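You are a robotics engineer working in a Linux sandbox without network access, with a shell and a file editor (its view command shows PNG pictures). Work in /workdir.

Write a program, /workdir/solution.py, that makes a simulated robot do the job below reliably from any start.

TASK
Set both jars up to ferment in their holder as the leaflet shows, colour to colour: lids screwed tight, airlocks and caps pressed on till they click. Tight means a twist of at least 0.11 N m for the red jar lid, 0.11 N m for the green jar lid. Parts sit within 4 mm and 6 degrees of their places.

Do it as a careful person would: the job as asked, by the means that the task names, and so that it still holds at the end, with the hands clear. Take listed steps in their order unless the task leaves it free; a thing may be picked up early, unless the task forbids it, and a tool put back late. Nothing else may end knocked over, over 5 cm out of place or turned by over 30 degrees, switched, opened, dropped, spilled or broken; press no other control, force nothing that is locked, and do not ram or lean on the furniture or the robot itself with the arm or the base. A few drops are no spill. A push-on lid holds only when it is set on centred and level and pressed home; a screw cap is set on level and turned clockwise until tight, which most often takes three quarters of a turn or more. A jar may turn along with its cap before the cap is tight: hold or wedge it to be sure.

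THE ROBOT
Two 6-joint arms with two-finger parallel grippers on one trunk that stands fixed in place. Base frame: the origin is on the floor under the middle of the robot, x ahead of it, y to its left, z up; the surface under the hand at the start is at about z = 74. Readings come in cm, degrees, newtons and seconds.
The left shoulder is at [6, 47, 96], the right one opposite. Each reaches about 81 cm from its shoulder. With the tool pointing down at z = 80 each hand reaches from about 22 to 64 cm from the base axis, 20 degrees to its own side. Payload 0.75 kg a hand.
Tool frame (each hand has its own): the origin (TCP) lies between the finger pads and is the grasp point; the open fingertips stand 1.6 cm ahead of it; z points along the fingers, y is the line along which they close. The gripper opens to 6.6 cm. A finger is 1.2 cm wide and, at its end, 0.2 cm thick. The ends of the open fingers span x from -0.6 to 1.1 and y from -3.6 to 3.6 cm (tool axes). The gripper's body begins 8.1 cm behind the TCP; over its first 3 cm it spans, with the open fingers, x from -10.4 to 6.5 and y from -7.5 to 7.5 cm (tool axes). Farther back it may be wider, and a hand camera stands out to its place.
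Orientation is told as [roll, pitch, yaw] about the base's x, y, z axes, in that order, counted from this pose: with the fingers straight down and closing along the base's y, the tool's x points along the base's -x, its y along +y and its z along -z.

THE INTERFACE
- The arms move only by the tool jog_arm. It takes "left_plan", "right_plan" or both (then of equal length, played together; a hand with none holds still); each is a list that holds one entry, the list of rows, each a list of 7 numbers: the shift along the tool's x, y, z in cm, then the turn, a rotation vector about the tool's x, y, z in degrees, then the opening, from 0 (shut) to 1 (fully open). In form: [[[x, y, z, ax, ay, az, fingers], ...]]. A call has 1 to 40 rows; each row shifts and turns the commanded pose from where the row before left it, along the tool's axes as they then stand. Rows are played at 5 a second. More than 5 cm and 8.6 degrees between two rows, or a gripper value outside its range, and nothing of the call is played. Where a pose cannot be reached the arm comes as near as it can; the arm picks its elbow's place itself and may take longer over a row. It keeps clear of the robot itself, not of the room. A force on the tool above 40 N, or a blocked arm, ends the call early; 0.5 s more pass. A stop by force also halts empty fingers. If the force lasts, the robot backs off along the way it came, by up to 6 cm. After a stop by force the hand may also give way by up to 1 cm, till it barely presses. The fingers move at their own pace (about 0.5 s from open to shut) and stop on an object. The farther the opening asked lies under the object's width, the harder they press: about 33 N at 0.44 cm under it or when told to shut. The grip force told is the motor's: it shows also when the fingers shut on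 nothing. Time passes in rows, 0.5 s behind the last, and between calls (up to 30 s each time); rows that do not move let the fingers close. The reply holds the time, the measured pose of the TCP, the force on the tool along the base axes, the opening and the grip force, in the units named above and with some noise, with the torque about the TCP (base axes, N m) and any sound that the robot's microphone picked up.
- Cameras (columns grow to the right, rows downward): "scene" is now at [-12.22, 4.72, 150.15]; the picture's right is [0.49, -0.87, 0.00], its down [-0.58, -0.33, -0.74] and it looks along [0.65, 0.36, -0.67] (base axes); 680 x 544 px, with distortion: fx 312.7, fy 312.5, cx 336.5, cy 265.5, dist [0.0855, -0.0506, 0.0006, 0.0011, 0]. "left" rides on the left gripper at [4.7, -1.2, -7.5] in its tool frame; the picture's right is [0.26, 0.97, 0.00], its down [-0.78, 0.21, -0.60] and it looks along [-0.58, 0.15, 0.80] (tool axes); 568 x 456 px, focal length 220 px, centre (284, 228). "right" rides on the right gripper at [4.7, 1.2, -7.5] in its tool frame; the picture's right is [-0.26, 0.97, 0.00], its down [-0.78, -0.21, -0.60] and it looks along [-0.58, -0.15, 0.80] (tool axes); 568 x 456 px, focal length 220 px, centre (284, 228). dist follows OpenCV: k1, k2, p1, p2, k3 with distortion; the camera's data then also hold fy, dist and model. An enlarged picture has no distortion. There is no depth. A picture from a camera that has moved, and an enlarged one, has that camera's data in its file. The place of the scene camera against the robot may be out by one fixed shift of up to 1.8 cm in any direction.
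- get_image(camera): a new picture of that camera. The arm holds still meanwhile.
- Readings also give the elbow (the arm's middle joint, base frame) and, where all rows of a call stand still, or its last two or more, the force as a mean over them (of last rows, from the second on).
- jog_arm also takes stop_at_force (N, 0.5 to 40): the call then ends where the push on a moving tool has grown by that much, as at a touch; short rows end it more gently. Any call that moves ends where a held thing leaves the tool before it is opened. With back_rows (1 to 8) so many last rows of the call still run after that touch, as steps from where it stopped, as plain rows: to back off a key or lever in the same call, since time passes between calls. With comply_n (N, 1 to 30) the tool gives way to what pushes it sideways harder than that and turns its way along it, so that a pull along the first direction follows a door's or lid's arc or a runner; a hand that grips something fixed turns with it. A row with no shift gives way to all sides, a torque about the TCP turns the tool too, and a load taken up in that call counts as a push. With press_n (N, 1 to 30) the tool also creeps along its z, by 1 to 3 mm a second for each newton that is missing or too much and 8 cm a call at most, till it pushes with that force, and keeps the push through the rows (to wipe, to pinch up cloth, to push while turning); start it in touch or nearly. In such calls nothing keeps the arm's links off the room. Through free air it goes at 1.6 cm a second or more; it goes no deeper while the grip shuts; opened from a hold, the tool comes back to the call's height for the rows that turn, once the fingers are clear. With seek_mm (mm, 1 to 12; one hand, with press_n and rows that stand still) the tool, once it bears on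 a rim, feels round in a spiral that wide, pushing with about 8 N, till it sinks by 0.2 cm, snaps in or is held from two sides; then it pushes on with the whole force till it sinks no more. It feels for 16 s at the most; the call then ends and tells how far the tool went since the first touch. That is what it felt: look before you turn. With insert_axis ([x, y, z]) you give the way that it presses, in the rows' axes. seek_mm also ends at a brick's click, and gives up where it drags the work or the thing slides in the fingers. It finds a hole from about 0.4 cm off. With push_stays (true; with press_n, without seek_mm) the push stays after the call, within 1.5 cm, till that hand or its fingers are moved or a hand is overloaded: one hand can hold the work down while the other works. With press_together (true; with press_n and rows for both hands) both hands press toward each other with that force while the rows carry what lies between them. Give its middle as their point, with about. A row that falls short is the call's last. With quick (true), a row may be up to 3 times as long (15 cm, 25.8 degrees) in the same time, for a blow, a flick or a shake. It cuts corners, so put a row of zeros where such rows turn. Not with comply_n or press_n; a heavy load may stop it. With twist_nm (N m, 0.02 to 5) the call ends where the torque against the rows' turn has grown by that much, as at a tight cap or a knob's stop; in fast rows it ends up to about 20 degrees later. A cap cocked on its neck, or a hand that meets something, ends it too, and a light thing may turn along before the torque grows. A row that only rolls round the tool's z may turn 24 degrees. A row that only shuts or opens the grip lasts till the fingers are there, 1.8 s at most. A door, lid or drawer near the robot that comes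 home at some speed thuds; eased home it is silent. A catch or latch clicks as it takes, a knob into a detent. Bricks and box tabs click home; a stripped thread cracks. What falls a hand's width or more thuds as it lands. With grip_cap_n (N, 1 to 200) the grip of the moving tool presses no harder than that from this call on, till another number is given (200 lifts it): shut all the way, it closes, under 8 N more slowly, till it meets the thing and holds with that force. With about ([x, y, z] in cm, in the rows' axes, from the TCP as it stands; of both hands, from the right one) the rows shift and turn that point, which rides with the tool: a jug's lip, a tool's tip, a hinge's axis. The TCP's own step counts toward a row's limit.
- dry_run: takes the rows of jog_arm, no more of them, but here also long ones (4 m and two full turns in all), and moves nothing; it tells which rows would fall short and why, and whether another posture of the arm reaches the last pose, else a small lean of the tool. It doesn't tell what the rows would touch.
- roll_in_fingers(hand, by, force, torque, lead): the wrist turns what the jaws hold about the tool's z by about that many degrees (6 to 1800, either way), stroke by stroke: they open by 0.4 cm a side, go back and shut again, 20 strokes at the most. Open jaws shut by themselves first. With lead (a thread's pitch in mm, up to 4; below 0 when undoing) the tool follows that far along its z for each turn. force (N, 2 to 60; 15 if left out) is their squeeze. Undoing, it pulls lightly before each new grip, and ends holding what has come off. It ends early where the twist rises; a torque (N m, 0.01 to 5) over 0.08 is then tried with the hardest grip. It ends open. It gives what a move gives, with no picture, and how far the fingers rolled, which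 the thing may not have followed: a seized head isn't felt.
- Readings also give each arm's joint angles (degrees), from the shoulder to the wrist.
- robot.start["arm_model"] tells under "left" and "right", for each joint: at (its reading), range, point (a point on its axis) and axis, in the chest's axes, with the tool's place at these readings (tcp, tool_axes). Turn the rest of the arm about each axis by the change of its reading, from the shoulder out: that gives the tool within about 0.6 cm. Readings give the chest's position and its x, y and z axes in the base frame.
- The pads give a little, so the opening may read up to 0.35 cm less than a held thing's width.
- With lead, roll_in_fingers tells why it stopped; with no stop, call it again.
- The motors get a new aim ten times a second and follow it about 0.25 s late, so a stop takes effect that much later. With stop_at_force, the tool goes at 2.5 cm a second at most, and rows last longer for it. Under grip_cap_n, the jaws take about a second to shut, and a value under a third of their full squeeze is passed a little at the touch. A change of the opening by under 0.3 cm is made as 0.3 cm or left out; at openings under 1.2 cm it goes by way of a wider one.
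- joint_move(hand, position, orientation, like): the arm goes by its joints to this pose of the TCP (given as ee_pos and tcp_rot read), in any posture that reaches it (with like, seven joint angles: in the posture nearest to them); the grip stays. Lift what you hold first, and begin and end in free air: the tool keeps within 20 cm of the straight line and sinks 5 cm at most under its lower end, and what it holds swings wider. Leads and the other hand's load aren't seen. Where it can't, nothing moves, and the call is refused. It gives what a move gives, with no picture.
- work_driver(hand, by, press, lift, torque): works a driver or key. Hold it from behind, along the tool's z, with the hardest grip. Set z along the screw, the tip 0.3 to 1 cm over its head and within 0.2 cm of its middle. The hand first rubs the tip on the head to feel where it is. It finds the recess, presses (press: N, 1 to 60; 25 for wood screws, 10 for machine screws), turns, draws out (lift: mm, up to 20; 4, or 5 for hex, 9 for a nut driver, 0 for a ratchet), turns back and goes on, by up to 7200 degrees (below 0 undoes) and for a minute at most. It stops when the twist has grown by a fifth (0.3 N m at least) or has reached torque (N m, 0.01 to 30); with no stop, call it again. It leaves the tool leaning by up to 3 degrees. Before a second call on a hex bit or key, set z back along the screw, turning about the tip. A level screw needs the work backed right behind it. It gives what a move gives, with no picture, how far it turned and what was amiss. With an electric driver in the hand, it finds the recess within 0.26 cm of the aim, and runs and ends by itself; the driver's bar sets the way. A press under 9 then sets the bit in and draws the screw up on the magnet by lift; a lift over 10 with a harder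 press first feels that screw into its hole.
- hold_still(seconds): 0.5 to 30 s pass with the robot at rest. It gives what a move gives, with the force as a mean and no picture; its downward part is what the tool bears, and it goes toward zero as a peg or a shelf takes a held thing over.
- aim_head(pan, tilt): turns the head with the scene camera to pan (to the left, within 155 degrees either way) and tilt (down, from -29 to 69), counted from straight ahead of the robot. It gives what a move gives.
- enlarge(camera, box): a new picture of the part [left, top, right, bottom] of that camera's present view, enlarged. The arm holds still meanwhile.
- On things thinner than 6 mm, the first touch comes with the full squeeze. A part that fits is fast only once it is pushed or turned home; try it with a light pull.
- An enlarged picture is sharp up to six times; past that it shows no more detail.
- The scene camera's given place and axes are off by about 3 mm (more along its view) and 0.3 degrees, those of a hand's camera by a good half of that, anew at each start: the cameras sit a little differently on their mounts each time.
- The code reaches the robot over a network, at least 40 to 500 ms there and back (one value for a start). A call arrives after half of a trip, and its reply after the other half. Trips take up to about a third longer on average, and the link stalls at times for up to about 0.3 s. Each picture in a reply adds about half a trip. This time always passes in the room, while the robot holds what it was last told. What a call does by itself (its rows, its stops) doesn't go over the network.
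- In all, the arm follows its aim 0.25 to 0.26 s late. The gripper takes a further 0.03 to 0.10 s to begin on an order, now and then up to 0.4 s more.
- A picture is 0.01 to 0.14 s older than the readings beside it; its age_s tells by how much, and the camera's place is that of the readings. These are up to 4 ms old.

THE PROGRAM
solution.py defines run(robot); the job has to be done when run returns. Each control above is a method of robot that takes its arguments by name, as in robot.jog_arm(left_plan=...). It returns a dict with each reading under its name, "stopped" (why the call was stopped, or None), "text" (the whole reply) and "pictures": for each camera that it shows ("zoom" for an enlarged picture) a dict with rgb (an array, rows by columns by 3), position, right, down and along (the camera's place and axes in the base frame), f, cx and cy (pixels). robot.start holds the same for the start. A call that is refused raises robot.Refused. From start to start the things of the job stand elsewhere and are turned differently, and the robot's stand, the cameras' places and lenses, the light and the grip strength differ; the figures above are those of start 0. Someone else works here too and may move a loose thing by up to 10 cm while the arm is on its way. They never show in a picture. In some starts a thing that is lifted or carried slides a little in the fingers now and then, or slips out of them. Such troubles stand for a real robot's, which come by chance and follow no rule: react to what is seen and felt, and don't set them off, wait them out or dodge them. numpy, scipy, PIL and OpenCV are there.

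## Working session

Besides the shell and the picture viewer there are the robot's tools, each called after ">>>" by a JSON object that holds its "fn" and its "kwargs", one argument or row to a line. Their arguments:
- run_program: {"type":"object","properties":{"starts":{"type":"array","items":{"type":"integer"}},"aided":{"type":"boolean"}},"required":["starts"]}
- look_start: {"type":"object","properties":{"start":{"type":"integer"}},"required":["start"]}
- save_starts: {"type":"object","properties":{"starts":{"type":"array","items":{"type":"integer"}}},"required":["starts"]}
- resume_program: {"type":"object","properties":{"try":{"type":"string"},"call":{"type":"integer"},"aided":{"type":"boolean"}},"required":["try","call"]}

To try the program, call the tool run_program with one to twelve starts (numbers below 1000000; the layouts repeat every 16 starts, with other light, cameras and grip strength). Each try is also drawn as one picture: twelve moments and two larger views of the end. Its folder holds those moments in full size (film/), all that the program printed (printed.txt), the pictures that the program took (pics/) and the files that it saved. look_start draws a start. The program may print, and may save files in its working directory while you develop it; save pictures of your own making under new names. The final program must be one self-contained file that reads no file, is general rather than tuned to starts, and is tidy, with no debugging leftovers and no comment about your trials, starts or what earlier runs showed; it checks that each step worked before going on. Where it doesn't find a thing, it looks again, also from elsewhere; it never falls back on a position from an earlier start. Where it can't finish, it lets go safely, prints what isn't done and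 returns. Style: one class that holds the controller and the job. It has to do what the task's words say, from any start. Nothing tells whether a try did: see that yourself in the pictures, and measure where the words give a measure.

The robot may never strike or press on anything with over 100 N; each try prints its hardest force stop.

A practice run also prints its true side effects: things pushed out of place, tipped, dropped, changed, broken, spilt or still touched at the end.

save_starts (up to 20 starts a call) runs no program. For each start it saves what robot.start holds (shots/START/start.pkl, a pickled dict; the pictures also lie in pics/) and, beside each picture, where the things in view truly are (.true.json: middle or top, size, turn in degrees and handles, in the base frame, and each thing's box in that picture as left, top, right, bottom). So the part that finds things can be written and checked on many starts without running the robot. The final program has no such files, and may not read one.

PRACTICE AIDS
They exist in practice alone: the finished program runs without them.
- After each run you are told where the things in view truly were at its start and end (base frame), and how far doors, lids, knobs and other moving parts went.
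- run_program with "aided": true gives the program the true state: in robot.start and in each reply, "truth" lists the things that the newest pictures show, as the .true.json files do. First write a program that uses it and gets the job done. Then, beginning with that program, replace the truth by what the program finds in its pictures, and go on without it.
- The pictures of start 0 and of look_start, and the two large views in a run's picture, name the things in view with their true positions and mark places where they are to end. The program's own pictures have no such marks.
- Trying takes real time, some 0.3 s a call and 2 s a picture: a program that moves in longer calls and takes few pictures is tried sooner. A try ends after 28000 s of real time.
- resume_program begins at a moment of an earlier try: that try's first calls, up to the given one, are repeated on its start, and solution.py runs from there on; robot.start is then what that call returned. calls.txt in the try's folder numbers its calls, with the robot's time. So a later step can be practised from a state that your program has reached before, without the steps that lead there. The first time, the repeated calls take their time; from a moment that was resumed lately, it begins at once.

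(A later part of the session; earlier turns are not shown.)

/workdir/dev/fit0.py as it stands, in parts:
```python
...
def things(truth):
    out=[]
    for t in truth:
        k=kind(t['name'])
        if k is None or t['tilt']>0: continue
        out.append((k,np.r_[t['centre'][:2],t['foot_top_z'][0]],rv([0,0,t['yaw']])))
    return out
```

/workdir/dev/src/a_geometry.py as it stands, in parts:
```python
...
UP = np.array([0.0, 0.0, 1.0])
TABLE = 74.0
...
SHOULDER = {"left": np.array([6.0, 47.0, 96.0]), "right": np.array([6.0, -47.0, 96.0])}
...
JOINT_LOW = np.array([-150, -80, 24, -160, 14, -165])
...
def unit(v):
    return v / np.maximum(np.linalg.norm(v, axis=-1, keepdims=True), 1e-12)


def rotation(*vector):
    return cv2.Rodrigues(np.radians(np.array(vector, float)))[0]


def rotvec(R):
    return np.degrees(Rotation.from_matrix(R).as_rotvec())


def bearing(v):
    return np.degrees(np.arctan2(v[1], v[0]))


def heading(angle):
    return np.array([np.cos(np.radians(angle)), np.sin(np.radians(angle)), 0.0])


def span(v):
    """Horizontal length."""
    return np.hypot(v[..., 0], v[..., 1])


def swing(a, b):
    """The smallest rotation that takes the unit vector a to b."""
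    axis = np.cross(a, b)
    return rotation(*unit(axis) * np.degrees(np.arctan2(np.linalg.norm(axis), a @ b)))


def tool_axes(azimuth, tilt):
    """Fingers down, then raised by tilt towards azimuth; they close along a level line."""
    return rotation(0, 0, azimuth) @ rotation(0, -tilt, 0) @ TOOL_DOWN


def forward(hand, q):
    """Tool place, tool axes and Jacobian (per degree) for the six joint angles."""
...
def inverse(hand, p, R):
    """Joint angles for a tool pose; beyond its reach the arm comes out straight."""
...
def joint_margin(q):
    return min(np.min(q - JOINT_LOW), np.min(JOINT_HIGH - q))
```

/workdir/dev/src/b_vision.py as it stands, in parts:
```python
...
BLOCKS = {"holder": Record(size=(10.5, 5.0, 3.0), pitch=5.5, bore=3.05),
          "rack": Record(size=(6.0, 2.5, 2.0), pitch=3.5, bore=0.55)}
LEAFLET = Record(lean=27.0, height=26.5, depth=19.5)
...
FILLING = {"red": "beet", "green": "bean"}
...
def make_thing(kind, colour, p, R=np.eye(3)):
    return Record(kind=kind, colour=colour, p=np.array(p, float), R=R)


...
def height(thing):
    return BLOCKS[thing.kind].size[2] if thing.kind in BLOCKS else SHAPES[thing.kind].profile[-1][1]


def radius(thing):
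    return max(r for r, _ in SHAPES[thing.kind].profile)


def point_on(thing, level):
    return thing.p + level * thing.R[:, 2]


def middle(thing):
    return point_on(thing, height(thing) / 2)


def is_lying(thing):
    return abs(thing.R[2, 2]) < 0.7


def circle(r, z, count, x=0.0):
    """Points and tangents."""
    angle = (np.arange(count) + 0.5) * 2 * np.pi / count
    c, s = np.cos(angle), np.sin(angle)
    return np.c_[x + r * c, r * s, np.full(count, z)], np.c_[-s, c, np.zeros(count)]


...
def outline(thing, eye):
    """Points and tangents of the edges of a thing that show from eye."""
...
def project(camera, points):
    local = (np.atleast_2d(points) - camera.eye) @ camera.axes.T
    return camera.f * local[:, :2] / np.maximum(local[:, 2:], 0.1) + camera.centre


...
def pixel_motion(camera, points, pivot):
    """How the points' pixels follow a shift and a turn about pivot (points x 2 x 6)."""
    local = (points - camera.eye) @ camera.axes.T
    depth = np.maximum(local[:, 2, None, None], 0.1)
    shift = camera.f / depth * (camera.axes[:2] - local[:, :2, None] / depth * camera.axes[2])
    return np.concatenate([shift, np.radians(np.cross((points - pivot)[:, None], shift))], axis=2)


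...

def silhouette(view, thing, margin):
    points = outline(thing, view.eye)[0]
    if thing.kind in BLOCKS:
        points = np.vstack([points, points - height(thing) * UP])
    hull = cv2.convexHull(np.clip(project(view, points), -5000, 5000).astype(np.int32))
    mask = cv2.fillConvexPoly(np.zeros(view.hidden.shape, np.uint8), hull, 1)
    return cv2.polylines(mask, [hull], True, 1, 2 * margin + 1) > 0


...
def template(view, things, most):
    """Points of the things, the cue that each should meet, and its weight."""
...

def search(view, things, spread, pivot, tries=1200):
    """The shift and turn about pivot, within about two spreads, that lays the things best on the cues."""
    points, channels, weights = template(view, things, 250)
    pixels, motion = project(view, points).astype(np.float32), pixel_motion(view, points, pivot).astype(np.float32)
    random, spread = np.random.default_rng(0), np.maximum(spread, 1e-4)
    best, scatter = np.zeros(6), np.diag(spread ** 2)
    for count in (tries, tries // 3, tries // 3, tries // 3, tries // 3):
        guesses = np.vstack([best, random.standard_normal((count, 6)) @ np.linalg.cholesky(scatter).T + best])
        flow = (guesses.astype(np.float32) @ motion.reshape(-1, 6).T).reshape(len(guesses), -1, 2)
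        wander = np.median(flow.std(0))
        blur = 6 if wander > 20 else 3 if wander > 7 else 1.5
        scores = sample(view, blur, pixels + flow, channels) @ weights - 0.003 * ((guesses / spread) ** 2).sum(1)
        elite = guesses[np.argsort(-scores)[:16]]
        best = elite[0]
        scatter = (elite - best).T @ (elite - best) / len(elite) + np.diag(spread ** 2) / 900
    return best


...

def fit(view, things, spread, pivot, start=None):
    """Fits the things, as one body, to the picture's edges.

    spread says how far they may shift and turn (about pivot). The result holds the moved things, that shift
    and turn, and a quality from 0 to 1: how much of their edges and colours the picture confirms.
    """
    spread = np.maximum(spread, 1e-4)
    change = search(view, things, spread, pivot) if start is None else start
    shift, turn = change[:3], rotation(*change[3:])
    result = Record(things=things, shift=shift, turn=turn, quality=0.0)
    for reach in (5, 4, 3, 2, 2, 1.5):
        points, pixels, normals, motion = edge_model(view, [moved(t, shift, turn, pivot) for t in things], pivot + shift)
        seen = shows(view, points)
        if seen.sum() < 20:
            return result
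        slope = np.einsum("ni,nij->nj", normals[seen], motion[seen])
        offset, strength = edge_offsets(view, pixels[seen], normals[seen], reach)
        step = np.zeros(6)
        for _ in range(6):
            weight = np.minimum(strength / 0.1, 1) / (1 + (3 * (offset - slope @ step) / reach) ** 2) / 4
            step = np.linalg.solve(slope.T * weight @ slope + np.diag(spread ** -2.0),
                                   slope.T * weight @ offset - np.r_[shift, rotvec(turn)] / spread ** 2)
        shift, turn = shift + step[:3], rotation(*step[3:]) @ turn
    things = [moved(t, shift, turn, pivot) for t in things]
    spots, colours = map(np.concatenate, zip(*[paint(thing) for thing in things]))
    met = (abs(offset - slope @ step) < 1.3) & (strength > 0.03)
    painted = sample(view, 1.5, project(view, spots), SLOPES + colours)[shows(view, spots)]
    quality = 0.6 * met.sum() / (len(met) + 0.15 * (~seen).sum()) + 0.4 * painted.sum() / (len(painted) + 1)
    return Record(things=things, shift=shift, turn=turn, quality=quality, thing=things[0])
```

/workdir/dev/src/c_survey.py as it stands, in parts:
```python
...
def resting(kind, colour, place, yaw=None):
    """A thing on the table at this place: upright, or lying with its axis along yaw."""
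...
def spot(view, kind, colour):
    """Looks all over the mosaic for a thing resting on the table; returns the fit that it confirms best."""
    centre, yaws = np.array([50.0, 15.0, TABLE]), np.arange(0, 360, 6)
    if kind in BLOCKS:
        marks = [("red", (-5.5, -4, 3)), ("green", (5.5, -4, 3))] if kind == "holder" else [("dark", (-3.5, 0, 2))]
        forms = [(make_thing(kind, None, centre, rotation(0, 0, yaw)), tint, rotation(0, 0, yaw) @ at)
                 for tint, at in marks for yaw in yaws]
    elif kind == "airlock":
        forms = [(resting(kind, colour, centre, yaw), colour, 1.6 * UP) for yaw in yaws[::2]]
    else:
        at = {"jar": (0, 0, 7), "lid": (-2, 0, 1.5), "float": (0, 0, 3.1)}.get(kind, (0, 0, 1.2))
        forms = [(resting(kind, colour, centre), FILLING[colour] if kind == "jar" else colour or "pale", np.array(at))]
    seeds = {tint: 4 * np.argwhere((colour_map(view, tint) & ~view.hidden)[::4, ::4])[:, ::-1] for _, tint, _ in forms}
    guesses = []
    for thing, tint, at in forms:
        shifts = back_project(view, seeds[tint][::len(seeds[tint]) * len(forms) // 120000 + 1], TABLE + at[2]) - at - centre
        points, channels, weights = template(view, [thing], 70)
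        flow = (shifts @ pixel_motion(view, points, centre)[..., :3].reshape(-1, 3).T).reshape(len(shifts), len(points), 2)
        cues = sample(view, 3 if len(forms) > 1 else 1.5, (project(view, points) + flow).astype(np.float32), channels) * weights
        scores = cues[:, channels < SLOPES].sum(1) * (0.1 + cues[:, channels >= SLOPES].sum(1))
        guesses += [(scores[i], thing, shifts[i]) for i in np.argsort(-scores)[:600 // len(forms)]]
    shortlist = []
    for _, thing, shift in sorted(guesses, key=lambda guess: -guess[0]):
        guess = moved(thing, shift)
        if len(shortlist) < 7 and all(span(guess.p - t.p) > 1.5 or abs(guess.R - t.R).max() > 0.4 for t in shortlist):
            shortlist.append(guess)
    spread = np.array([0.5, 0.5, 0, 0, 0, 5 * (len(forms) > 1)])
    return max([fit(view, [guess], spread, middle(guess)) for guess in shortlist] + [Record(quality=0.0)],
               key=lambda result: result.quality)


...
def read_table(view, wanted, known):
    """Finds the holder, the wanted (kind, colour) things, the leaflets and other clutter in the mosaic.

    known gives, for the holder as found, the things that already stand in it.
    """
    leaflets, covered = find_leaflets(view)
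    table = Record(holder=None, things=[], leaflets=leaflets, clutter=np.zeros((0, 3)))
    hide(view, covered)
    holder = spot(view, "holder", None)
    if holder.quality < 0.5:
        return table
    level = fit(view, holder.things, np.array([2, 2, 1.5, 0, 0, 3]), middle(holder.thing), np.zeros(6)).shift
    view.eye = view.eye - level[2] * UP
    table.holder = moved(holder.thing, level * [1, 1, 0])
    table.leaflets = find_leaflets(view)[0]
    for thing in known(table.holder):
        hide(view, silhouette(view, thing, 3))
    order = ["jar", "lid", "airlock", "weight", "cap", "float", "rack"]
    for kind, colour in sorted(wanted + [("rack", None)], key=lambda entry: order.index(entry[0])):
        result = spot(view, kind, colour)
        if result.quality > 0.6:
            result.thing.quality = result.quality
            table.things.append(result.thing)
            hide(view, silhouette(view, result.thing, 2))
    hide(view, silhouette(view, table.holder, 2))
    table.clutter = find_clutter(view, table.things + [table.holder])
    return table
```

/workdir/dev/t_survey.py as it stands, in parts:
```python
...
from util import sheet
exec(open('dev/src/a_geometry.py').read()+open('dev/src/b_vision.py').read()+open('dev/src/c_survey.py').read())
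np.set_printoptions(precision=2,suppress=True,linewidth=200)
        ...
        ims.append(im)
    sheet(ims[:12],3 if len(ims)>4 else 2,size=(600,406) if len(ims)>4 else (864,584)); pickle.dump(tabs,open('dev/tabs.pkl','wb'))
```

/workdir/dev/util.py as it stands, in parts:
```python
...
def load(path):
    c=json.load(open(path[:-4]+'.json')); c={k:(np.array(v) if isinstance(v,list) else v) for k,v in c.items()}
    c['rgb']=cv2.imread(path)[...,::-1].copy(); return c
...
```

View /workdir/pics/a.png

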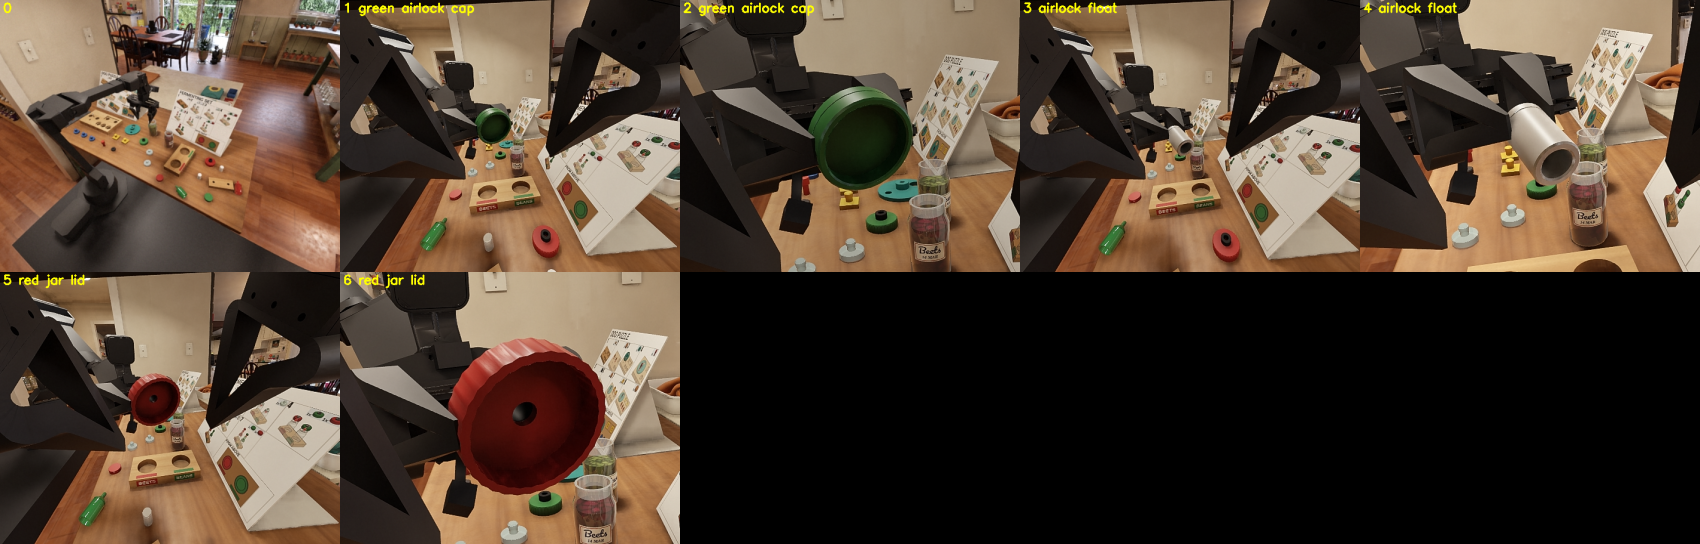

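```bash
cd /workdir; python - <<'EOF'
s=open('dev/src/b_vision.py').read()
s=s.replace('''def search(view, things, spread, pivot, tries=1200):
    """The shift and turn about pivot, within about two spreads, that lays the things best on the cues."""
    points, channels, weights = template(view, things, 250)
    pixels, motion = project(view, points).astype(np.float32), pixel_motion(view, points, pivot).astype(np.float32)
    random, spread = np.random.default_rng(0), np.maximum(spread, 1e-4)
    best, scatter = np.zeros(6), np.diag(spread ** 2)
''','''def search(view, things, freedom, pivot, tries):
    """The shift and turn about pivot, within about twice its freedom, that lays the things best on the cues."""
    points, channels, weights = template(view, things, 250)
    pixels = project(view, points).astype(np.float32)
    motion = (pixel_motion(view, points, pivot) @ freedom).astype(np.float32)
    random, best, scatter = np.random.default_rng(0), np.zeros(6), np.eye(6)
''').replace("- 0.003 * ((guesses / spread) ** 2).sum(1)","- 0.003 * (guesses ** 2).sum(1)").replace("+ np.diag(spread ** 2) / 900\n    return best","+ np.eye(6) / 900\n    return freedom @ best")
s=s.replace('''def fit(view, things, spread, pivot, start=None):''','''def fit(view, things, spread, pivot, yaw=0.0, tries=1200):''')
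s=s.replace('''    spread says how far they may shift and turn (about pivot). The result holds the moved things, that shift
    and turn, and a quality from 0 to 1: how much of their edges and colours the picture confirms.
    """
    spread = np.maximum(spread, 1e-4)
    change = search(view, things, spread, pivot) if start is None else start
''','''    spread says how far they may shift along and turn about (at pivot) the base axes turned by yaw. The result
    holds the moved things, that shift and turn, and a quality from 0 to 1: how much of their edges and colours
    the picture confirms.
    """
    freedom = np.kron(np.eye(2), rotation(0, 0, yaw)) * np.maximum(spread, 1e-3)
    stiffness = np.linalg.inv(freedom @ freedom.T)
    change = search(view, things, freedom, pivot, tries) if tries else np.zeros(6)
''').replace('''slope + np.diag(spread ** -2.0),
                                   slope.T * weight @ offset - np.r_[shift, rotvec(turn)] / spread ** 2)''','''slope + stiffness,
                                   slope.T * weight @ offset - stiffness @ np.r_[shift, rotvec(turn)])''')
s=s.replace("result = Record(things=things, shift=shift, turn=turn, quality=0.0)","result = Record(things=things, shift=shift, turn=turn, quality=0.0, thing=things[0])")
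s=s.replace('''def silhouette(view, thing, margin):
    points = outline(thing, view.eye)[0]
    if thing.kind in BLOCKS:
        points = np.vstack([points, points - height(thing) * UP])
    hull''','''def silhouette(view, thing, margin):
    points = outline(thing, view.eye)[0]
    return hull_mask(view, np.vstack([points, points - height(thing) * UP]) if thing.kind in BLOCKS else points, margin)


def hull_mask(view, points, margin):
    hull''')
open('dev/src/b_vision.py','w').write(s)
s=open('dev/src/c_survey.py').read()
s=s.replace("np.array([2, 2, 1.5, 0, 0, 3]), middle(holder.thing), np.zeros(6)).shift","[2, 2, 1.5, 0, 0, 3], middle(holder.thing), tries=0).shift")
open('dev/src/c_survey.py','w').write(s)
EOF
cat > dev/src/d_plan.py <<'EOF'
# ---------------------------------------------------------------- grasps, clearance and routes

# level: where the pads take the part; floor: how low the fingertips may reach on it; width: the opening then;
# slack: how much wider the fingers open; sink: how far its foot ends below the mouth that takes it;
# gap: how far above that mouth it is lined up; base: the kind of thing that has the mouth.
PARTS = {
    "jar": Record(level=7.6, floor=0.0, width=5.83, slack=0.8, sink=2.2, gap=2.5, base="holder"),
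    "weight": Record(level=2.35, floor=1.5, width=1.35, slack=2.2, sink=3.37, gap=2.2, base="jar"),
    "lid": Record(level=0.9, floor=0.1, width=5.64, slack=1.0, sink=0.66, gap=2.8, base="jar"),
    "airlock": Record(level=3.6, floor=0.0, width=3.07, slack=1.6, sink=1.45, gap=1.3, base="lid"),
    "float": Record(level=2.7, floor=2.1, width=1.8, slack=1.6, sink=4.0, gap=1.6, base="airlock"),
    "cap": Record(level=0.7, floor=0.1, width=3.87, slack=1.5, sink=1.1, gap=2.0, base="airlock"),
}
FULL_OPENING = 6.6
PLATE = Record(front=17.0, top=83.3)
PARKED = {"left": np.array([28.0, 52.0, 110.0]), "right": np.array([28.0, -48.0, 110.0])}


def box_points(low, high):
    grid = np.stack(np.meshgrid(*[np.linspace(a, b, int((b - a) / 2.4) + 2) for a, b in zip(low, high)]), -1)
    grid = grid.reshape(-1, 3)
    return grid[((grid == low) | (grid == high)).any(1)]


# In the tool's frame: the finger rail, the motor, the bracket opposite the hand camera, and the hand camera.
HAND_BODY = np.vstack([box_points((-3, -7.5, -11), (2.5, 7.5, -8.1)), box_points((-3, -3.5, -23), (3, 3.5, -13)),
                       box_points((-10.4, -2.3, -13), (-4.5, 2.3, -8.1)), box_points((4, -2.3, -9.5), (6.5, 2.3, -7))])


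def finger_points(opening, side):
    back = np.array([0, 0.8, 1.6, 2.6, 3.6, 4.6, 5.6, 7.0, 8.5])
    half, thick = np.minimum(0.6 + 0.23 * back, 2.0), np.minimum(0.2 + 0.5 * back, 3.2)
    return np.vstack([np.c_[0.25 + edge * half, side * (opening / 2 + outer * thick), 1.6 - back]
                      for edge in (-1, 1) for outer in (0, 1)])


def pose_of(arm, q):
    """Where the tool truly is at these joint readings."""
    p, R, _ = forward(arm.name, q + arm.errors[:6])
    return p + arm.errors[6:9], R


def joints_for(arm, p, R):
    return inverse(arm.name, p - arm.errors[6:9], R) - arm.errors[:6]


def hand_camera(arm, q):
    p, R = pose_of(arm, q)
    return Record(eye=p + R @ (arm.lens.eye + arm.errors[9:12]), axes=arm.lens.axes @ (R @ rotation(*arm.errors[12:])).T,
                  f=arm.lens.f, centre=arm.lens.centre, size=arm.lens.size)


def open_width(kind):
    return min(PARTS[kind].width + PARTS[kind].slack, FULL_OPENING)


def in_hand(thing, tilt):
    """The thing as it sits in the tool's frame when the fingers take it at this angle to its axis."""
    part, R = PARTS[thing.kind], tool_axes(0, tilt).T
    sine, cosine = abs(np.sin(np.radians(tilt))), abs(np.cos(np.radians(tilt)))
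    overlap = np.clip((part.level - part.floor - 0.7 * sine) / max(cosine, 0.1), 0.2, 1.1)
    return make_thing(thing.kind, thing.colour, [0.25, 0, 1.6 - overlap] - part.level * R[:, 2], R)


def grasp_pose(held, thing, azimuth, tilt):
    """The tool pose that puts the held thing where thing is. A lying thing sets the azimuth itself."""
    if is_lying(thing):
        R = tool_axes(bearing(thing.R[:, 2]) + 180 * (tilt < 0), tilt - 90 * np.sign(tilt))
    else:
        R = tool_axes(azimuth, tilt)
    R = swing(R @ held.R[:, 2], thing.R[:, 2]) @ R
    return thing.p - R @ held.p, R


def stand_off(kind, R):
    """The way from a grasp back to where the hand camera has the thing well in view."""
    return (7.5 if kind == "jar" else 5.5) * unit(UP - R @ [-0.53, 0, 0.85])


def distance(gaps):
    """Distance to a convex body from the distances to its faces."""
    return np.min(np.linalg.norm(np.maximum(gaps, 0), axis=0) + np.minimum(np.max(gaps, axis=0), 0), initial=20.0)


def room_to(world, points, ignore=()):
    """How far the points keep from everything that stands on the table."""
    rooms = [20.0]
    for thing in world.things:
        if not any(thing is other for other in ignore):
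            local, half = (points - middle(thing)) @ thing.R, height(thing) / 2
            sides = (abs(local[:, :2]) - BLOCKS[thing.kind].size[:2]).T if thing.kind in BLOCKS else [span(local) - radius(thing)]
            rooms.append(distance([*sides, abs(local[:, 2]) - half]))
    for leaflet in world.leaflets:
        x, y, z = ((points - leaflet.foot) @ leaflet.R).T
        face = z * np.sin(np.radians(LEAFLET.lean)) - x * np.cos(np.radians(LEAFLET.lean))
        rooms.append(distance([face, abs(y) - leaflet.half, z - LEAFLET.height, x - LEAFLET.depth]))
    low = points[points[:, 2] < TABLE + 8]
    if len(low):
        near = world.clutter[(world.clutter > low.min(0) - [3, 3, 99]).all(1) & (world.clutter < low.max(0) + [3, 3, 99]).all(1)]
        offsets = low[:, None] - near
        rooms.append(distance([span(offsets) - 0.4, offsets[..., 2]]))
    return min(rooms)


def clearance(arm, world, q, opening, touching=(), held=None):
    """Room to spare around the hand at these joints; its fingers and load may touch the listed things."""
    p, R = pose_of(arm, q)
    read_p, read_R, _ = forward(arm.name, q)
    body = HAND_BODY @ R.T + p
    tips = np.vstack([finger_points(opening, -1), finger_points(opening, 1)])
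    if held:
        tips = np.vstack([tips] + [circle(radius(held), z, 10)[0] @ held.R.T + held.p for z in (0, height(held))])
    x, _, z = np.vstack([body - arm.errors[6:9], HAND_BODY @ read_R.T + read_p]).T
    return min(room_to(world, tips @ R.T + p, touching) - 0.3, room_to(world, body) - 0.7,
               body[:, 2].min() - TABLE - 0.7, distance([x - PLATE.front, z - PLATE.top]) - 0.8)


def strain(arm, world, kind, pose, shifts, touching):
    """How awkward a pose and its neighbours are, from tight room and joints near their ends; inf if unusable."""
    path = [joints_for(arm, pose[0] + shift, pose[1]) for shift in shifts]
    margin = min(map(joint_margin, path))
    if margin < 0 or np.ptp(path, axis=0).max() > 45:
        return np.inf
    room = min(clearance(arm, world, q, open_width(kind), touching) for q in path)
    if room < -0.4:
        return np.inf
    return 3 * max(0, 1 - room) ** 2 + 30 * max(0, -room) + 2 * max(0, 1 - margin / 14) ** 2 + (abs(path[0][3]) / 110) ** 2


def azimuths(arm, place, limit, step):
    return bearing(place - SHOULDER[arm.name]) + np.arange(-limit, limit + 1, step)


def plan_grasp(arm, world, thing, tilt):
    """The easiest way to take a thing from the table, or to set it there, at this tilt."""
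    held, options = in_hand(thing, tilt), []
    for azimuth in [0] if is_lying(thing) else azimuths(arm, thing.p, 140, 14):
        pose = grasp_pose(held, thing, azimuth, tilt)
        cost = strain(arm, world, thing.kind, pose, [0, stand_off(thing.kind, pose[1]), 3 * UP], [thing])
        turn = joints_for(arm, *pose)[5]
        options.append(Record(cost=cost + (turn / 140) ** 2, azimuth=azimuth, tilt=tilt))
    return min(options, key=lambda option: option.cost)


def plan_seating(arm, world, part, mouth, tilt, stack):
    """The easiest way to bring a part into its mouth at this tilt; for a lid, with the arc to screw it through."""
    held, spec = in_hand(part, tilt), PARTS[part.kind]
    sink = 1.8 if part.kind == "float" else spec.sink + 0.6 * (part.kind == "lid")
    shifts, choices = [0, spec.gap * UP, -sink * UP], azimuths(arm, mouth, 70, 10)
    poses = [grasp_pose(held, make_thing(part.kind, None, mouth), azimuth, tilt) for azimuth in choices]
    costs = np.array([strain(arm, world, part.kind, pose, shifts, stack + [part]) for pose in poses])
    best = int(np.argmin(costs + ((choices - choices.mean()) / 50) ** 2))
    plan = Record(cost=costs[best] + ((choices[best] - choices.mean()) / 50) ** 2, azimuth=choices[best], tilt=tilt)
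    if part.kind == "lid" and plan.cost < np.inf:
        usable = np.r_[[strain(arm, world, "lid", pose, [0, shifts[2]], stack + [part]) < 5 for pose in poses], False]
        first = last = best
        while usable[first - 1] and first > best - 6:
            first -= 1
        while usable[last + 1] and last < best + 6:
            last += 1
        plan.arc = choices[last], choices[first]
        plan.cost += 20 / (last - first) if last - first >= 3 else np.inf
    return plan


def seating_tilts(kind):
    """Tilts at which the hand camera sees both the part and its mouth, each with its cost."""
    if kind == "airlock":
        return {55: 0.3, 60: 0.0, 65: 0.3, 70: 1.5, 75: 4.0}
    return {15: 3.0, 20: 0.7, 25: 0.0, 30: 0.2, 35: 0.8, 40: 1.8, 45: 4.0}


def plan_direct(arm, world, part, seatings):
    """The best pair of a grasp and one of the seatings that goes with it."""
    options = [Record(cost=np.inf)]
    for seating in seatings:
        grasp = plan_grasp(arm, world, part, seating.tilt)
        options.append(Record(cost=grasp.cost + seating.cost, grasp=grasp, seating=seating))
    return min(options, key=lambda option: option.cost)


def free_places(world, part):
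    """Ways to lay the part down among the other things, the roomiest and handiest first."""
    ground = cv2.convexHull(np.array(world.ground, np.float32)[:, :2])
    places = []
    for place in np.array([(x, y, TABLE) for x in range(28, 62, 3) for y in range(-12, 46, 3)], float):
        room = room_to(world, place + np.outer([0.5, 4], UP), [part]) - max(radius(part), height(part) / 2 * is_lying(part))
        inside = cv2.pointPolygonTest(ground, tuple(place[:2]), True)
        if room > 1.2 and inside > 0.5:
            places.append((abs(span(place - SHOULDER["left"]) - 47) / 6 - min(room, 4.5) - min(inside, 4) / 2, tuple(place)))
    yaws = range(0, 360, 30) if part.kind == "airlock" else [None]
    return [[resting(part.kind, part.colour, place, yaw) for yaw in yaws] for _, place in sorted(places)]


def plan_ferry(arms, world, part, seatings):
    """Plans to move a part, with either arm, to a place from which the left arm can seat it."""
    tilts = (90, -90, 70, -70, 110, -110, -125) if is_lying(part) else (0, 12, 25, 38)
    grasps = [(arm, plan_grasp(arm, world, part, tilt)) for arm in arms.values() for tilt in tilts]
    grasps = sorted([pair for pair in grasps if pair[1].cost < np.inf], key=lambda pair: pair[1].cost)[:4]
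    rest = Record(**{**vars(world), "things": [thing for thing in world.things if thing is not part]})
    best, tried = Record(cost=np.inf), 0
    for spots in free_places(world, part) if grasps else []:
        if min(span(spots[0].p - SHOULDER[arm.name]) for arm, _ in grasps) > 68:
            continue
        for spot in spots:
            cost, arm, grasp, release = min(
                ((grasp.cost + release.cost, arm, grasp, release) for arm, grasp in grasps
                 for release in [plan_grasp(arm, rest, spot, grasp.tilt)]), key=lambda option: option[0])
            if cost < best.cost:
                cost += plan_direct(arms["left"], rest, spot, seatings[:3]).cost
            if cost < best.cost:
                best = Record(cost=cost, arm=arm, grasp=grasp, release=release, spot=spot)
        tried += best.cost < np.inf
        if tried >= 6:
            break
    return best


def raised(arm, q, level):
    """Joints that have the tool as at q but up at level, drawn in as far as the arm's reach asks."""
    p, R = pose_of(arm, q)
    if p[2] >= level:
        return q
    inward = -heading(q[0])
    for pull in np.arange(0, 25, 1.0):
        high = joints_for(arm, np.r_[p[:2], level] + pull * inward, R)
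        if high[2] > JOINT_LOW[2]:
            break
    if high[4] < JOINT_LOW[4] or abs(high - q)[[3, 5]].max() > 70:
        high = q - [0, np.degrees((level - p[2]) / span(p - SHOULDER[arm.name])), 0, 0, 0, 0]
    return high


def between(a, b, count):
    return [a + (b - a) * share for share in np.arange(1, count + 1) / count]


def plan_route(arm, world, start, goal, touching, room):
    """The lowest way up, across and down (as joint angles) that keeps the hand and its load clear."""
    ends, options = [pose_of(arm, q) for q in (start, goal)], []
    for level in np.arange(min(p[2] for p, _ in ends), 114, 3):
        up, down = raised(arm, start, level), raised(arm, goal, level)
        across = [up, down]
        if arm.held and arm.held.kind == "jar":
            for _ in range(2):
                for k in range(len(across) - 1, 0, -1):
                    p, R = pose_of(arm, (across[k - 1] + across[k]) / 2)
                    level_q = joints_for(arm, p, swing(R @ arm.held.R[:, 2], UP) @ R)
                    if joint_margin(level_q) > 0 and abs(level_q - across[k]).max() < abs(up - down).max() + 10:
                        across.insert(k, level_q)
        legs = [(start, up, 0.0)] + [(a, b, room) for a, b in zip(across, across[1:])] + [(down, goal, 0.0)]
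        spare = min(clearance(arm, world, q, arm.opening, () if wanted else touching, arm.held) - wanted
                    for a, b, wanted in legs for q in between(a, b, int(abs(b - a).max() / 4) + 2)[:-1])
        options.append((min(spare, 0.0) - level / 200, [start, *across, goal]))
        if spare >= 0:
            break
    return max(options, key=lambda option: option[0])[1]


EOF
cat > dev/t_plan.py <<'EOF'
import sys,pickle,time; sys.path.insert(0,'dev')
from t_survey import *
exec(open('dev/src/d_plan.py').read())
tabs=pickle.load(open('dev/tabs.pkl','rb'))
arms={h:Record(name=h,errors=np.zeros(15),held=None,opening=6.6) for h in SHOULDER}
for i in eval(sys.argv[1]):
    T=tabs[i]; W=Record(things=[T.holder]+T.things,leaflets=T.leaflets,clutter=T.clutter); W.ground=[t.p if t.kind in BLOCKS else middle(t) for t in W.things]
    hole={c:T.holder.p+T.holder.R@[s*5.5,0,3] for c,s in(('red',-1),('green',1))}; stack={c:[] for c in hole}; out=f"{i} D{[round(span(h-SHOULDER['left'])) for h in hole.values()]} "; t0=time.time()
    for kind,spec in PARTS.items():
        for c in sorted(hole,key=lambda c:-span(hole[c]-SHOULDER['left'])):
            mouth=hole[c] if kind=='jar' else [point_on(t,height(t)) for t in stack[c] if t.kind==spec.base][0]
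            cand=[t for t in W.things if t.kind==kind and t.colour in(c,None) and not any(t is x for s in stack.values() for x in s)]
            if not cand: out+=f' {kind} MISSING'; continue
            part=cand[0]; S=[]
            for tilt,cost in seating_tilts(kind).items():
                s=plan_seating(arms['left'],W,part,mouth,tilt,stack[c]+[T.holder]); s.cost+=cost
                if s.cost<np.inf: S.append(s)
            S.sort(key=lambda s:s.cost)
            if not S: out+=f' {kind[:3]} NOSEAT'
            else:
                d=plan_direct(arms['left'],W,part,S)
                if d.cost<S[0].cost+7: out+=f' {kind[0]}{d.seating.tilt}:{d.cost:.0f}'+(f'a{d.seating.arc[0]-d.seating.arc[1]:.0f}' if kind=='lid' else '')
                else:
                    f=plan_ferry(arms,W,part,S); out+=f' {kind[0]}'+(f'{f.arm.name[0].upper()}:{f.cost:.0f}' if f.cost<np.inf else ' NOFERRY')+(f'/{d.cost:.0f}' if d.cost<np.inf else '')
            part.p=mouth-UP*(spec.sink+.6*(kind=='lid')); part.R=np.eye(3); stack[c].append(part)
    print(out,f'{time.time()-t0:.0f}s')
EOF
python dev/t_survey.py 'range(16)' | grep -v n13 ; python dev/t_plan.py 'range(16)'
```

```text
11 4.2s n12 dz-0.1 [-0.54 -0.85] [0.12 0.07]  hol0.00 jar0.78 jar0.84 lid0.94 air0.88(1) air0.89(92) wei0.95 wei0.92 cap0.96 cap0.96 flo0.93 flo0.92 rack?0.97 [(array([63.,  5.]), 2, 42), (array([62., 65.]), 2, 13)]
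0 D[40, 50]  j25:0 j25:1 w25:1 w25:1 l25:2a120 l25:2a110 a70:5 a NOFERRY f25:0 f25:0 c25:0 c25:1 8sTraceback (most recent call last):
  File "/workdir/dev/t_plan.py", line 24, in <module>
    f=plan_ferry(arms,W,part,S); out+=f' {kind[0]}'+(f'{f.arm.name[0].upper()}:{f.cost:.0f}' if f.cost<np.inf else ' NOFERRY')+(f'/{d.cost:.0f}' if d.cost<np.inf else '')
  File "<string>", line 202, in plan_ferry
  File "<string>", line 184, in free_places
cv2.error: OpenCV(4.12.0) /io/opencv/modules/imgproc/src/convhull.cpp:143: error: (-215:Assertion failed) total >= 0 && (depth == CV_32F || depth == CV_32S) in function 'convexHull'
```

```bash
cd /workdir; python - <<'EOF'
s=open('dev/src/c_survey.py').read()
s=s.replace('''        at = {"jar": (0, 0, 7), "lid": (-2, 0, 1.5), "float": (0, 0, 3.1)}.get(kind, (0, 0, 1.2))
        forms = [(resting(kind, colour, centre), FILLING[colour] if kind == "jar" else colour or "pale", np.array(at))]
''','''        marks = {"jar": [(0, 0, 7)], "float": [(0, 0, 3.1)]}.get(kind, [(-1.6, 0, 1.3), (1.6, 0, 1.3)])
        tint = FILLING[colour] if kind == "jar" else colour or "pale"
        forms = [(resting(kind, colour, centre), tint, np.array(at)) for at in marks]
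''').replace("3 if len(forms) > 1 else 1.5","3 if turns else 1.5").replace("5 * (len(forms) > 1)","5 * turns").replace("    centre, yaws = np.array([50.0, 15.0, TABLE]), np.arange(0, 360, 6)\n","    centre, yaws, turns = np.array([50.0, 15.0, TABLE]), np.arange(0, 360, 6), kind in BLOCKS or kind == \"airlock\"\n")
open('dev/src/c_survey.py','w').write(s)
s=open('dev/src/d_plan.py').read()
s=s.replace("np.array(world.ground, np.float32)[:, :2]","np.array([p[:2] for p in world.ground], np.float32)")
open('dev/src/d_plan.py','w').write(s)
EOF
python dev/t_survey.py 'range(16)' | grep -v n13 ; python dev/t_plan.py 'range(16)'
```

```text
0 D[40, 50]  j25:0 j25:1 w25:1 w25:1 l25:2a120 l25:2a110 a70:5 a NOFERRY f25:0 f25:0 c25:0 c25:1 8s
1 D[60, 68]  j30:2 j25:0 w30:1 w25:0 l35:5a60 l25:2a120 aR:11 a75:7 f45:6 f25:0 c35:3 cR:0 8s
2 D[57, 62]  j25:1 j25:0 w25:1 w25:0 l25:3a120 l25:2a120 aR:2 aR:2 f40:5 f25:1 c25:0 c30:0 9s
3 D[62, 52]  j25:0 j25:0 w25:1 w25:1 l25:3a120 l25:3a120 aR:2 aR:2 fR:0 f35:1 c25:0 c25:0 11s
4 D[58, 67]  j30:1 j25:0 w30:1 w25:1 l30:4a80 l25:2a120 aR:2 aR:3 fR:2 f25:1 c40:3 c25:0 10s
5 D[39, 47]  j25:0 j25:1 w25:1 w25:1 l25:3a120 l25:3a110 a NOFERRY a55:6 f30:1 f25:1 c30:1 c25:0 9s
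6 D[61, 53]  j25:0 j25:0 w25:1 w25:0 l25:3a120 l25:3a120 aL:1 aR:3 f25:1 f35:2 c25:0 c25:1 14s
7 D[59, 51]  j25:0 j25:0 w25:1 w25:0 l25:3a120 l25:3a120 a55:4 a NOFERRY fR:0 f30:0 c30:0 c25:1 12s
8 D[62, 54]  j25:0 j25:0 w25:1 w25:1 l25:2a120 l25:3a120 a NOFERRY aR:3 fR:0 fR:0 c25:0 c25:0 14s
9 D[57, 66]  j25:0 j25:0 w25:0 w25:1 l30:4a80 l25:2a120 aR:2 a NOFERRY fR:0 f35:2 cR:0 c45:6 12s
10 D[50, 57]  j25:0 j25:1 w25:1 w25:1 l25:2a120 l25:2a120 aR:19 aR:2 f30:0 f25:0 cR:2 c30:2 12s
11 D[52, 57]  j25:1 j25:0 w25:1 w25:1 l25:3a120 l25:2a120 aR:3 aR:3 f25:0 f25:0 c25:0 c25:1 10s
12 D[49, 58]  j25:1 j25:1 w25:1 w25:1 l25:2a120 l25:2a120 aR:2 a60:4 f30:1 f30:0 c NOFERRY cR:1 11s
13 D[56, 63]  j25:0 j25:0 w25:0 w25:1 l25:2a120 l25:3a120 aR:4 aR:2 f25:0 f25:0 cR:0 c25:0 11s
14 D[52, 60]  j25:0 j25:0 w25:1 w25:0 l25:2a120 l25:3a120 aR:2 aR:2 f35:3 f25:0 c25:1 c30:0 11s
15 D[64, 53]  j25:0 j35:2 w25:1 w25:0 l30:3a120 l25:3a120 aL:2 a55:4 f35:3 f30:0 c25:1 cR:0 12s
```

```bash
cd /workdir; cat > /tmp/v.py <<'EOF'
import sys; sys.path.insert(0,'dev'); sys.argv=['','[]']
from t_plan import *
for i,kind in ((0,'airlock'),(5,'airlock'),(7,'airlock'),(8,'airlock'),(9,'airlock'),(10,'airlock'),(1,'airlock'),(12,'cap')):
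    T=tabs[i]; W=Record(things=[T.holder]+[t for t in T.things if t.kind not in('jar','weight','lid')],leaflets=T.leaflets,clutter=T.clutter)
    for part in W.things:
        if part.kind!=kind: continue
        o=[];ok=0
        for arm in arms.values():
            for tilt in (90,-90,70,-70,110,-110,-125) if kind=='airlock' else (0,12,25,38):
                g=plan_grasp(arm,W,part,tilt); ok+=g.cost<6
                pose=grasp_pose(in_hand(part,tilt),part,g.azimuth if kind=='airlock' else azimuths(arm,part.p,0,1)[0],tilt)
                Q=[joints_for(arm,pose[0]+s,pose[1]) for s in (0,stand_off(kind,pose[1]),3*UP)]
                m=min(map(joint_margin,Q))
                if Q[0][2]>12: o.append(f"{arm.name[0]}{tilt} m{m:.0f} c{[round(float(clearance(arm,W,q,open_width(kind),[part])),1) for q in Q[:2]]} {clearance(arm,W,Q[0],3.5,[part]):.1f}")
        if not ok: print(i,part.colour,middle(part),round(bearing(part.R[:,2])),o,[ (t.kind,round(float(room_to(Record(things=[t],leaflets=[],clutter=np.zeros((0,3))),middle(part)[None])),1)) for t in W.things if t is not part and span(middle(t)-middle(part))<9])
EOF
python /tmp/v.py
```

```text
0 red [43.36 -6.99 75.66] -168 ['r90 m13 c[-0.9, 3.5] -0.5', 'r-90 m13 c[-0.9, 3.5] -0.5', 'r70 m22 c[-1.0, 3.6] -0.5', 'r-70 m21 c[-1.0, 3.1] -0.5', 'r110 m-13 c[-0.9, 3.0] -0.5'] [('rack', 2.3)]
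5 green [57.26 -7.77 75.66] 80 ['r110 m-5 c[-1.2, 3.1] -0.7', 'r-110 m-3 c[-1.2, 3.6] -0.7', 'r-125 m5 c[-1.2, 3.6] -0.8'] [('float', 8.0), ('rack', 2.0)]
7 green [65.47 -7.57 75.66] -106 [] [('rack', 3.9)]
8 red [57.94 -4.05 75.66] 162 [] []
9 red [62.95 -3.92 75.66] 156 [] []
10 green [ 45.45 -21.05  75.66] -41 ['r90 m26 c[-0.3, 3.5] -0.1', 'r-90 m26 c[-0.3, 3.8] -0.1', 'r70 m20 c[-0.4, 3.6] 0.1', 'r-70 m21 c[-0.4, 3.8] 0.1', 'r110 m26 c[-0.5, 3.1] -0.4', 'r-110 m26 c[-0.5, 3.7] -0.4', 'r-125 m23 c[-0.8, 3.7] -0.4'] [('rack', 2.6)]
1 green [56.18 -5.58 75.66] 84 ['r110 m-13 c[0.0, 3.3] 0.5', 'r-110 m-13 c[0.0, 3.7] 0.5', 'r-125 m2 c[-0.1, 3.7] 0.2'] [('rack', 3.6)]
```

```bash
cd /workdir; python - <<'EOF'
s=open('dev/src/d_plan.py').read()
a=s.index('def open_width'); b=s.index('def stand_off')
s=s[:a]+'''def make_hold(thing, tilt, level=None, overlap=1.0, slack=None):
    """A way to hold a thing: the fingers' angle to its axis, their opening, and the thing in the tool's frame."""
    part, R = PARTS[thing.kind], tool_axes(0, tilt).T
    level = level or part.level
    if not is_lying(thing):
        depth = level - part.floor - 0.7 * np.sin(np.radians(tilt))
        overlap = np.clip(depth / np.cos(np.radians(tilt)), 0.2, overlap)
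    return Record(tilt=tilt, opening=min(part.width + (slack or part.slack), FULL_OPENING), pad=np.array([0.25, 0, 1.6 - overlap]),
                  held=make_thing(thing.kind, thing.colour, [0.25, 0, 1.6 - overlap] - level * R[:, 2], R))


def grasp_pose(hold, thing, turn):
    """The tool pose that has the held thing where thing is; turn is the tool's angle round that thing's axis."""
    if is_lying(thing):
        R = tool_axes(bearing(thing.R[:, 2]) + 180 * (hold.tilt < 0), hold.tilt - 90 * np.sign(hold.tilt))
        R = rotation(*thing.R[:, 2] * turn) @ R
    else:
        R = tool_axes(turn, hold.tilt)
    R = swing(R @ hold.held.R[:, 2], thing.R[:, 2]) @ R
    return thing.p - R @ hold.held.p, R


'''+s[b:]
s=s.replace('''    return min(room_to(world, tips @ R.T + p, touching) - 0.3, room_to(world, body) - 0.7,
''','''    tips = tips @ R.T + p
    return min(room_to(world, tips, touching) - 0.25, room_to(world, body) - 0.7, 0.6 + 8 * (tips[:, 2].min() - TABLE),
''')
a=s.index('def strain'); b=s.index('def free_places')
s=s[:a]+'''def strain(arm, world, hold, pose, shifts, touching):
    """How awkward a pose and its neighbours are, from tight room and joints near their ends; inf if unusable."""
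    path = [joints_for(arm, pose[0] + shift, pose[1]) for shift in shifts]
    margin = min(map(joint_margin, path))
    if margin < 0 or np.ptp(path, axis=0).max() > 45:
        return np.inf
    room = min(clearance(arm, world, q, hold.opening, touching) for q in path)
    if room < -0.4:
        return np.inf
    wrist = (path[0][3] / 110) ** 2 + (path[0][5] / 160) ** 2
    return 3 * max(0, 1 - room) ** 2 + 30 * max(0, -room) + 2 * max(0, 1 - margin / 14) ** 2 + wrist


def plan_grasp(arm, world, thing, hold):
    """The easiest turn at which to take a thing from the table, or to set it there, in this hold."""
    options, lying = [], is_lying(thing)
    for turn in (0, -14, 14, -28, 28) if lying else bearing(thing.p - SHOULDER[arm.name]) + np.arange(-140, 141, 14):
        pose = grasp_pose(hold, thing, turn)
        cost = strain(arm, world, hold, pose, [0, stand_off(thing.kind, pose[1]), 3 * UP], [thing])
        options.append(Record(cost=cost + lying * (turn / 20) ** 2, arm=arm, hold=hold, turn=turn))
    return cheapest(options)


def cheapest(options):
    return min(options, key=lambda option: option.cost, default=Record(cost=np.inf))


def plan_seating(arm, world, hold, mouth, touching):
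    """The easiest turn at which to bring a part into its mouth; for a lid, with the arc to screw it through."""
    kind, offsets = hold.held.kind, np.arange(-70, 71, 10)
    sink = {"float": 2.0, "lid": 1.3}.get(kind, PARTS[kind].sink)
    turns = bearing(mouth - SHOULDER[arm.name]) + offsets
    poses = [grasp_pose(hold, make_thing(kind, None, mouth), turn) for turn in turns]
    costs = [strain(arm, world, hold, pose, [0, PARTS[kind].gap * UP, -sink * UP], touching) for pose in poses]
    best = int(np.argmin(costs + (offsets / 50) ** 2))
    plan = Record(cost=costs[best] + (offsets[best] / 50) ** 2, hold=hold, turn=turns[best])
    if kind == "lid" and plan.cost < np.inf:
        usable = [strain(arm, world, hold, pose, [0, -sink * UP], touching) < 5 for pose in poses] + [False]
        first = last = best
        while usable[first - 1] and first > best - 5:
            first -= 1
        while usable[last + 1] and last < best + 5:
            last += 1
        plan.arc = turns[last], turns[first]
        plan.cost += 20 / (last - first) if last - first >= 3 else np.inf
    return plan


def plan_seatings(arm, world, part, mouth, stack):
    """Seatings at the tilts that let the hand camera see both the part and its mouth, the easiest first."""
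    tilts = {55: 0.3, 60: 0.0, 65: 0.3, 70: 1.5, 75: 4.0} if part.kind == "airlock" else {
        15: 3.0, 20: 0.7, 25: 0.0, 30: 0.2, 35: 0.8, 40: 1.8, 45: 4.0}
    plans = [plan_seating(arm, world, make_hold(part, tilt), mouth, stack + [part]) for tilt in tilts]
    for plan in plans:
        plan.cost += tilts[plan.hold.tilt]
    return sorted([plan for plan in plans if plan.cost < np.inf], key=lambda plan: plan.cost)


def plan_direct(arm, world, part, seatings):
    """The best pair of a grasp and one of the seatings that goes with it."""
    grasps = [plan_grasp(arm, world, part, seating.hold) for seating in seatings]
    return cheapest([Record(cost=grasp.cost + seating.cost, grasp=grasp, seating=seating)
                     for grasp, seating in zip(grasps, seatings)])


def ferry_grasps(arms, world, part):
    """The easiest few ways for either arm to take a part that only has to be set down again."""
    if is_lying(part):
        holds = [make_hold(part, side * tilt, level, 0.45, 1.0)
                 for side in (1, -1) for tilt in (42, 55, 70, 90, 110, 125, 138) for level in (4.0, 5.8)]
    else:
        holds = [make_hold(part, tilt) for tilt in (0, 12, 25, 35, 42, 48)]
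    grasps = [plan_grasp(arm, world, part, hold) for arm in arms.values() for hold in holds]
    for grasp in grasps:
        grasp.cost += (((grasp.hold.tilt + 45) % 90 - 45) / 35) ** 2
    return sorted([grasp for grasp in grasps if grasp.cost < np.inf], key=lambda grasp: grasp.cost)[:4]


'''+s[b:]
a=s.index('def plan_ferry'); b=s.index('def raised')
s=s[:a]+'''def plan_ferry(arms, world, part, seatings):
    """Plans to move a part, with either arm, to a place from which the left arm can seat it."""
    grasps = ferry_grasps(arms, world, part)
    rest = Record(**{**vars(world), "things": [thing for thing in world.things if thing is not part]})
    best, tried = Record(cost=np.inf), 0
    for spots in free_places(world, part) if grasps else []:
        if min(span(spots[0].p - SHOULDER[grasp.arm.name]) for grasp in grasps) > 68:
            continue
        for spot in spots:
            onward = plan_direct(arms["left"], rest, spot, seatings[:2]).cost
            for grasp in grasps:
                if onward + grasp.cost < best.cost:
                    release = plan_grasp(grasp.arm, rest, spot, grasp.hold)
                    best = cheapest([best, Record(cost=onward + grasp.cost + release.cost, grasp=grasp, release=release, spot=spot)])
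        tried += best.cost < np.inf
        if tried >= 6:
            break
    return best


'''+s[b:]
s=s.replace('width=3.07, slack=1.6','width=3.07, slack=1.3')
s=s.replace("grasp.cost += (((grasp.hold.tilt + 45) % 90 - 45) / 35) ** 2","grasp.cost += ((abs(grasp.hold.tilt) - 90 * is_lying(part)) / 35) ** 2")
open('dev/src/d_plan.py','w').write(s)
s=open('dev/t_plan.py').read()
a=s.index("            part=cand[0]; S=[]"); b=s.index("            if not S:")
s=s[:a]+"            part=cand[0]; S=plan_seatings(arms['left'],W,part,mouth,stack[c]+[T.holder])\n"+s[b:]
s=s.replace('d.seating.tilt','d.seating.hold.tilt').replace("f'{f.arm.name[0].upper()}:{f.cost:.0f}'","f'{f.grasp.arm.name[0].upper()}{f.grasp.hold.tilt}'+(f'r{f.grasp.turn}' if kind=='airlock' else '')+f':{f.cost:.0f}'")
open('dev/t_plan.py','w').write(s)
EOF
(python dev/t_plan.py 'range(8)' > /tmp/p1.txt & python dev/t_plan.py 'range(8,16)' > /tmp/p2.txt; wait); cat /tmp/p1.txt /tmp/p2.txt
```

```text
0 D[40, 50]  j25:0 j25:1 w25:1 w25:1 l25:3a100 l25:2a100 a55:4 aR-90r-28:9 f25:0 f25:0 c25:0 c25:1 12s
1 D[60, 68]  j30:1 j25:0 w30:1 w25:0 l35:4a60 l25:3a100 aR-110r-14:4 a70:5 f45:6 f25:0 c35:3 cR12:0 9s
2 D[57, 62]  j25:1 j25:0 w25:1 w25:0 l25:3a100 l25:3a100 aR-70r0:2 aR110r0:3 f40:5 f25:0 c25:0 c30:0 15s
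3 D[62, 52]  j25:0 j25:0 w25:0 w25:1 l25:3a100 l25:3a100 aR70r0:2 aR-90r0:3 fR12:0 f35:1 c25:0 c25:0 17s
4 D[58, 67]  j30:1 j25:0 w30:1 w25:1 l30:3a80 l25:2a100 aR-90r0:2 a55:5 fR12:2 f25:1 c40:3 c25:0 13s
5 D[39, 47]  j25:0 j25:1 w25:1 w25:1 l25:3a100 l25:3a100 a NOFERRY a55:5 f30:1 f25:1 c30:1 c25:0 9s
6 D[61, 53]  j25:0 j25:0 w25:1 w25:0 l25:3a100 l25:3a100 a65:5 aR-90r0:2 f25:1 f35:2 c25:0 c25:1 13s
7 D[59, 51]  j25:0 j25:0 w25:1 w25:0 l25:3a100 l25:3a100 a60:5 aR-55r14:6 fR12:0 f30:0 c30:0 c25:0 12s
8 D[62, 54]  j25:0 j25:0 w25:1 w25:1 l25:3a100 l25:3a100 aR-55r-28:6 aR-90r0:3 fR12:0 fR12:0 c25:0 c25:0 17s
9 D[57, 66]  j25:0 j25:0 w25:0 w25:0 l30:4a80 l25:2a100 aR-90r0:2 a NOFERRY fR12:0 f35:2 cR12:1 c45:6 12s
10 D[50, 57]  j25:0 j25:1 w25:1 w25:1 l25:3a100 l25:2a100 aR70r0:3 aR110r0:3 f30:0 f25:0 cR35:2 c30:2 17s
11 D[52, 57]  j25:0 j25:0 w25:1 w25:1 l25:3a100 l25:2a100 aR110r0:3 aR-110r0:4 f25:0 f25:0 c25:0 c25:0 16s
12 D[49, 58]  j25:0 j25:1 w25:1 w25:1 l25:3a100 l25:2a100 aR-90r0:2 a60:4 f30:1 f30:0 c NOFERRY cR25:2 14s
13 D[56, 63]  j25:0 j25:0 w25:0 w25:1 l25:3a100 l25:3a100 aR-90r0:4 aR-70r0:2 f25:0 f25:0 cR12:0 c25:0 15s
14 D[52, 60]  j25:0 j25:0 w25:1 w25:0 l25:3a100 l25:3a100 aR90r0:2 aR-90r0:2 f35:3 f25:0 c25:1 c30:0 14s
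15 D[64, 53]  j25:0 j30:2 w25:1 w25:0 l25:3a100 l25:3a100 a65:6 a55:4 f35:3 f30:0 c25:0 cR12:0 9s
```

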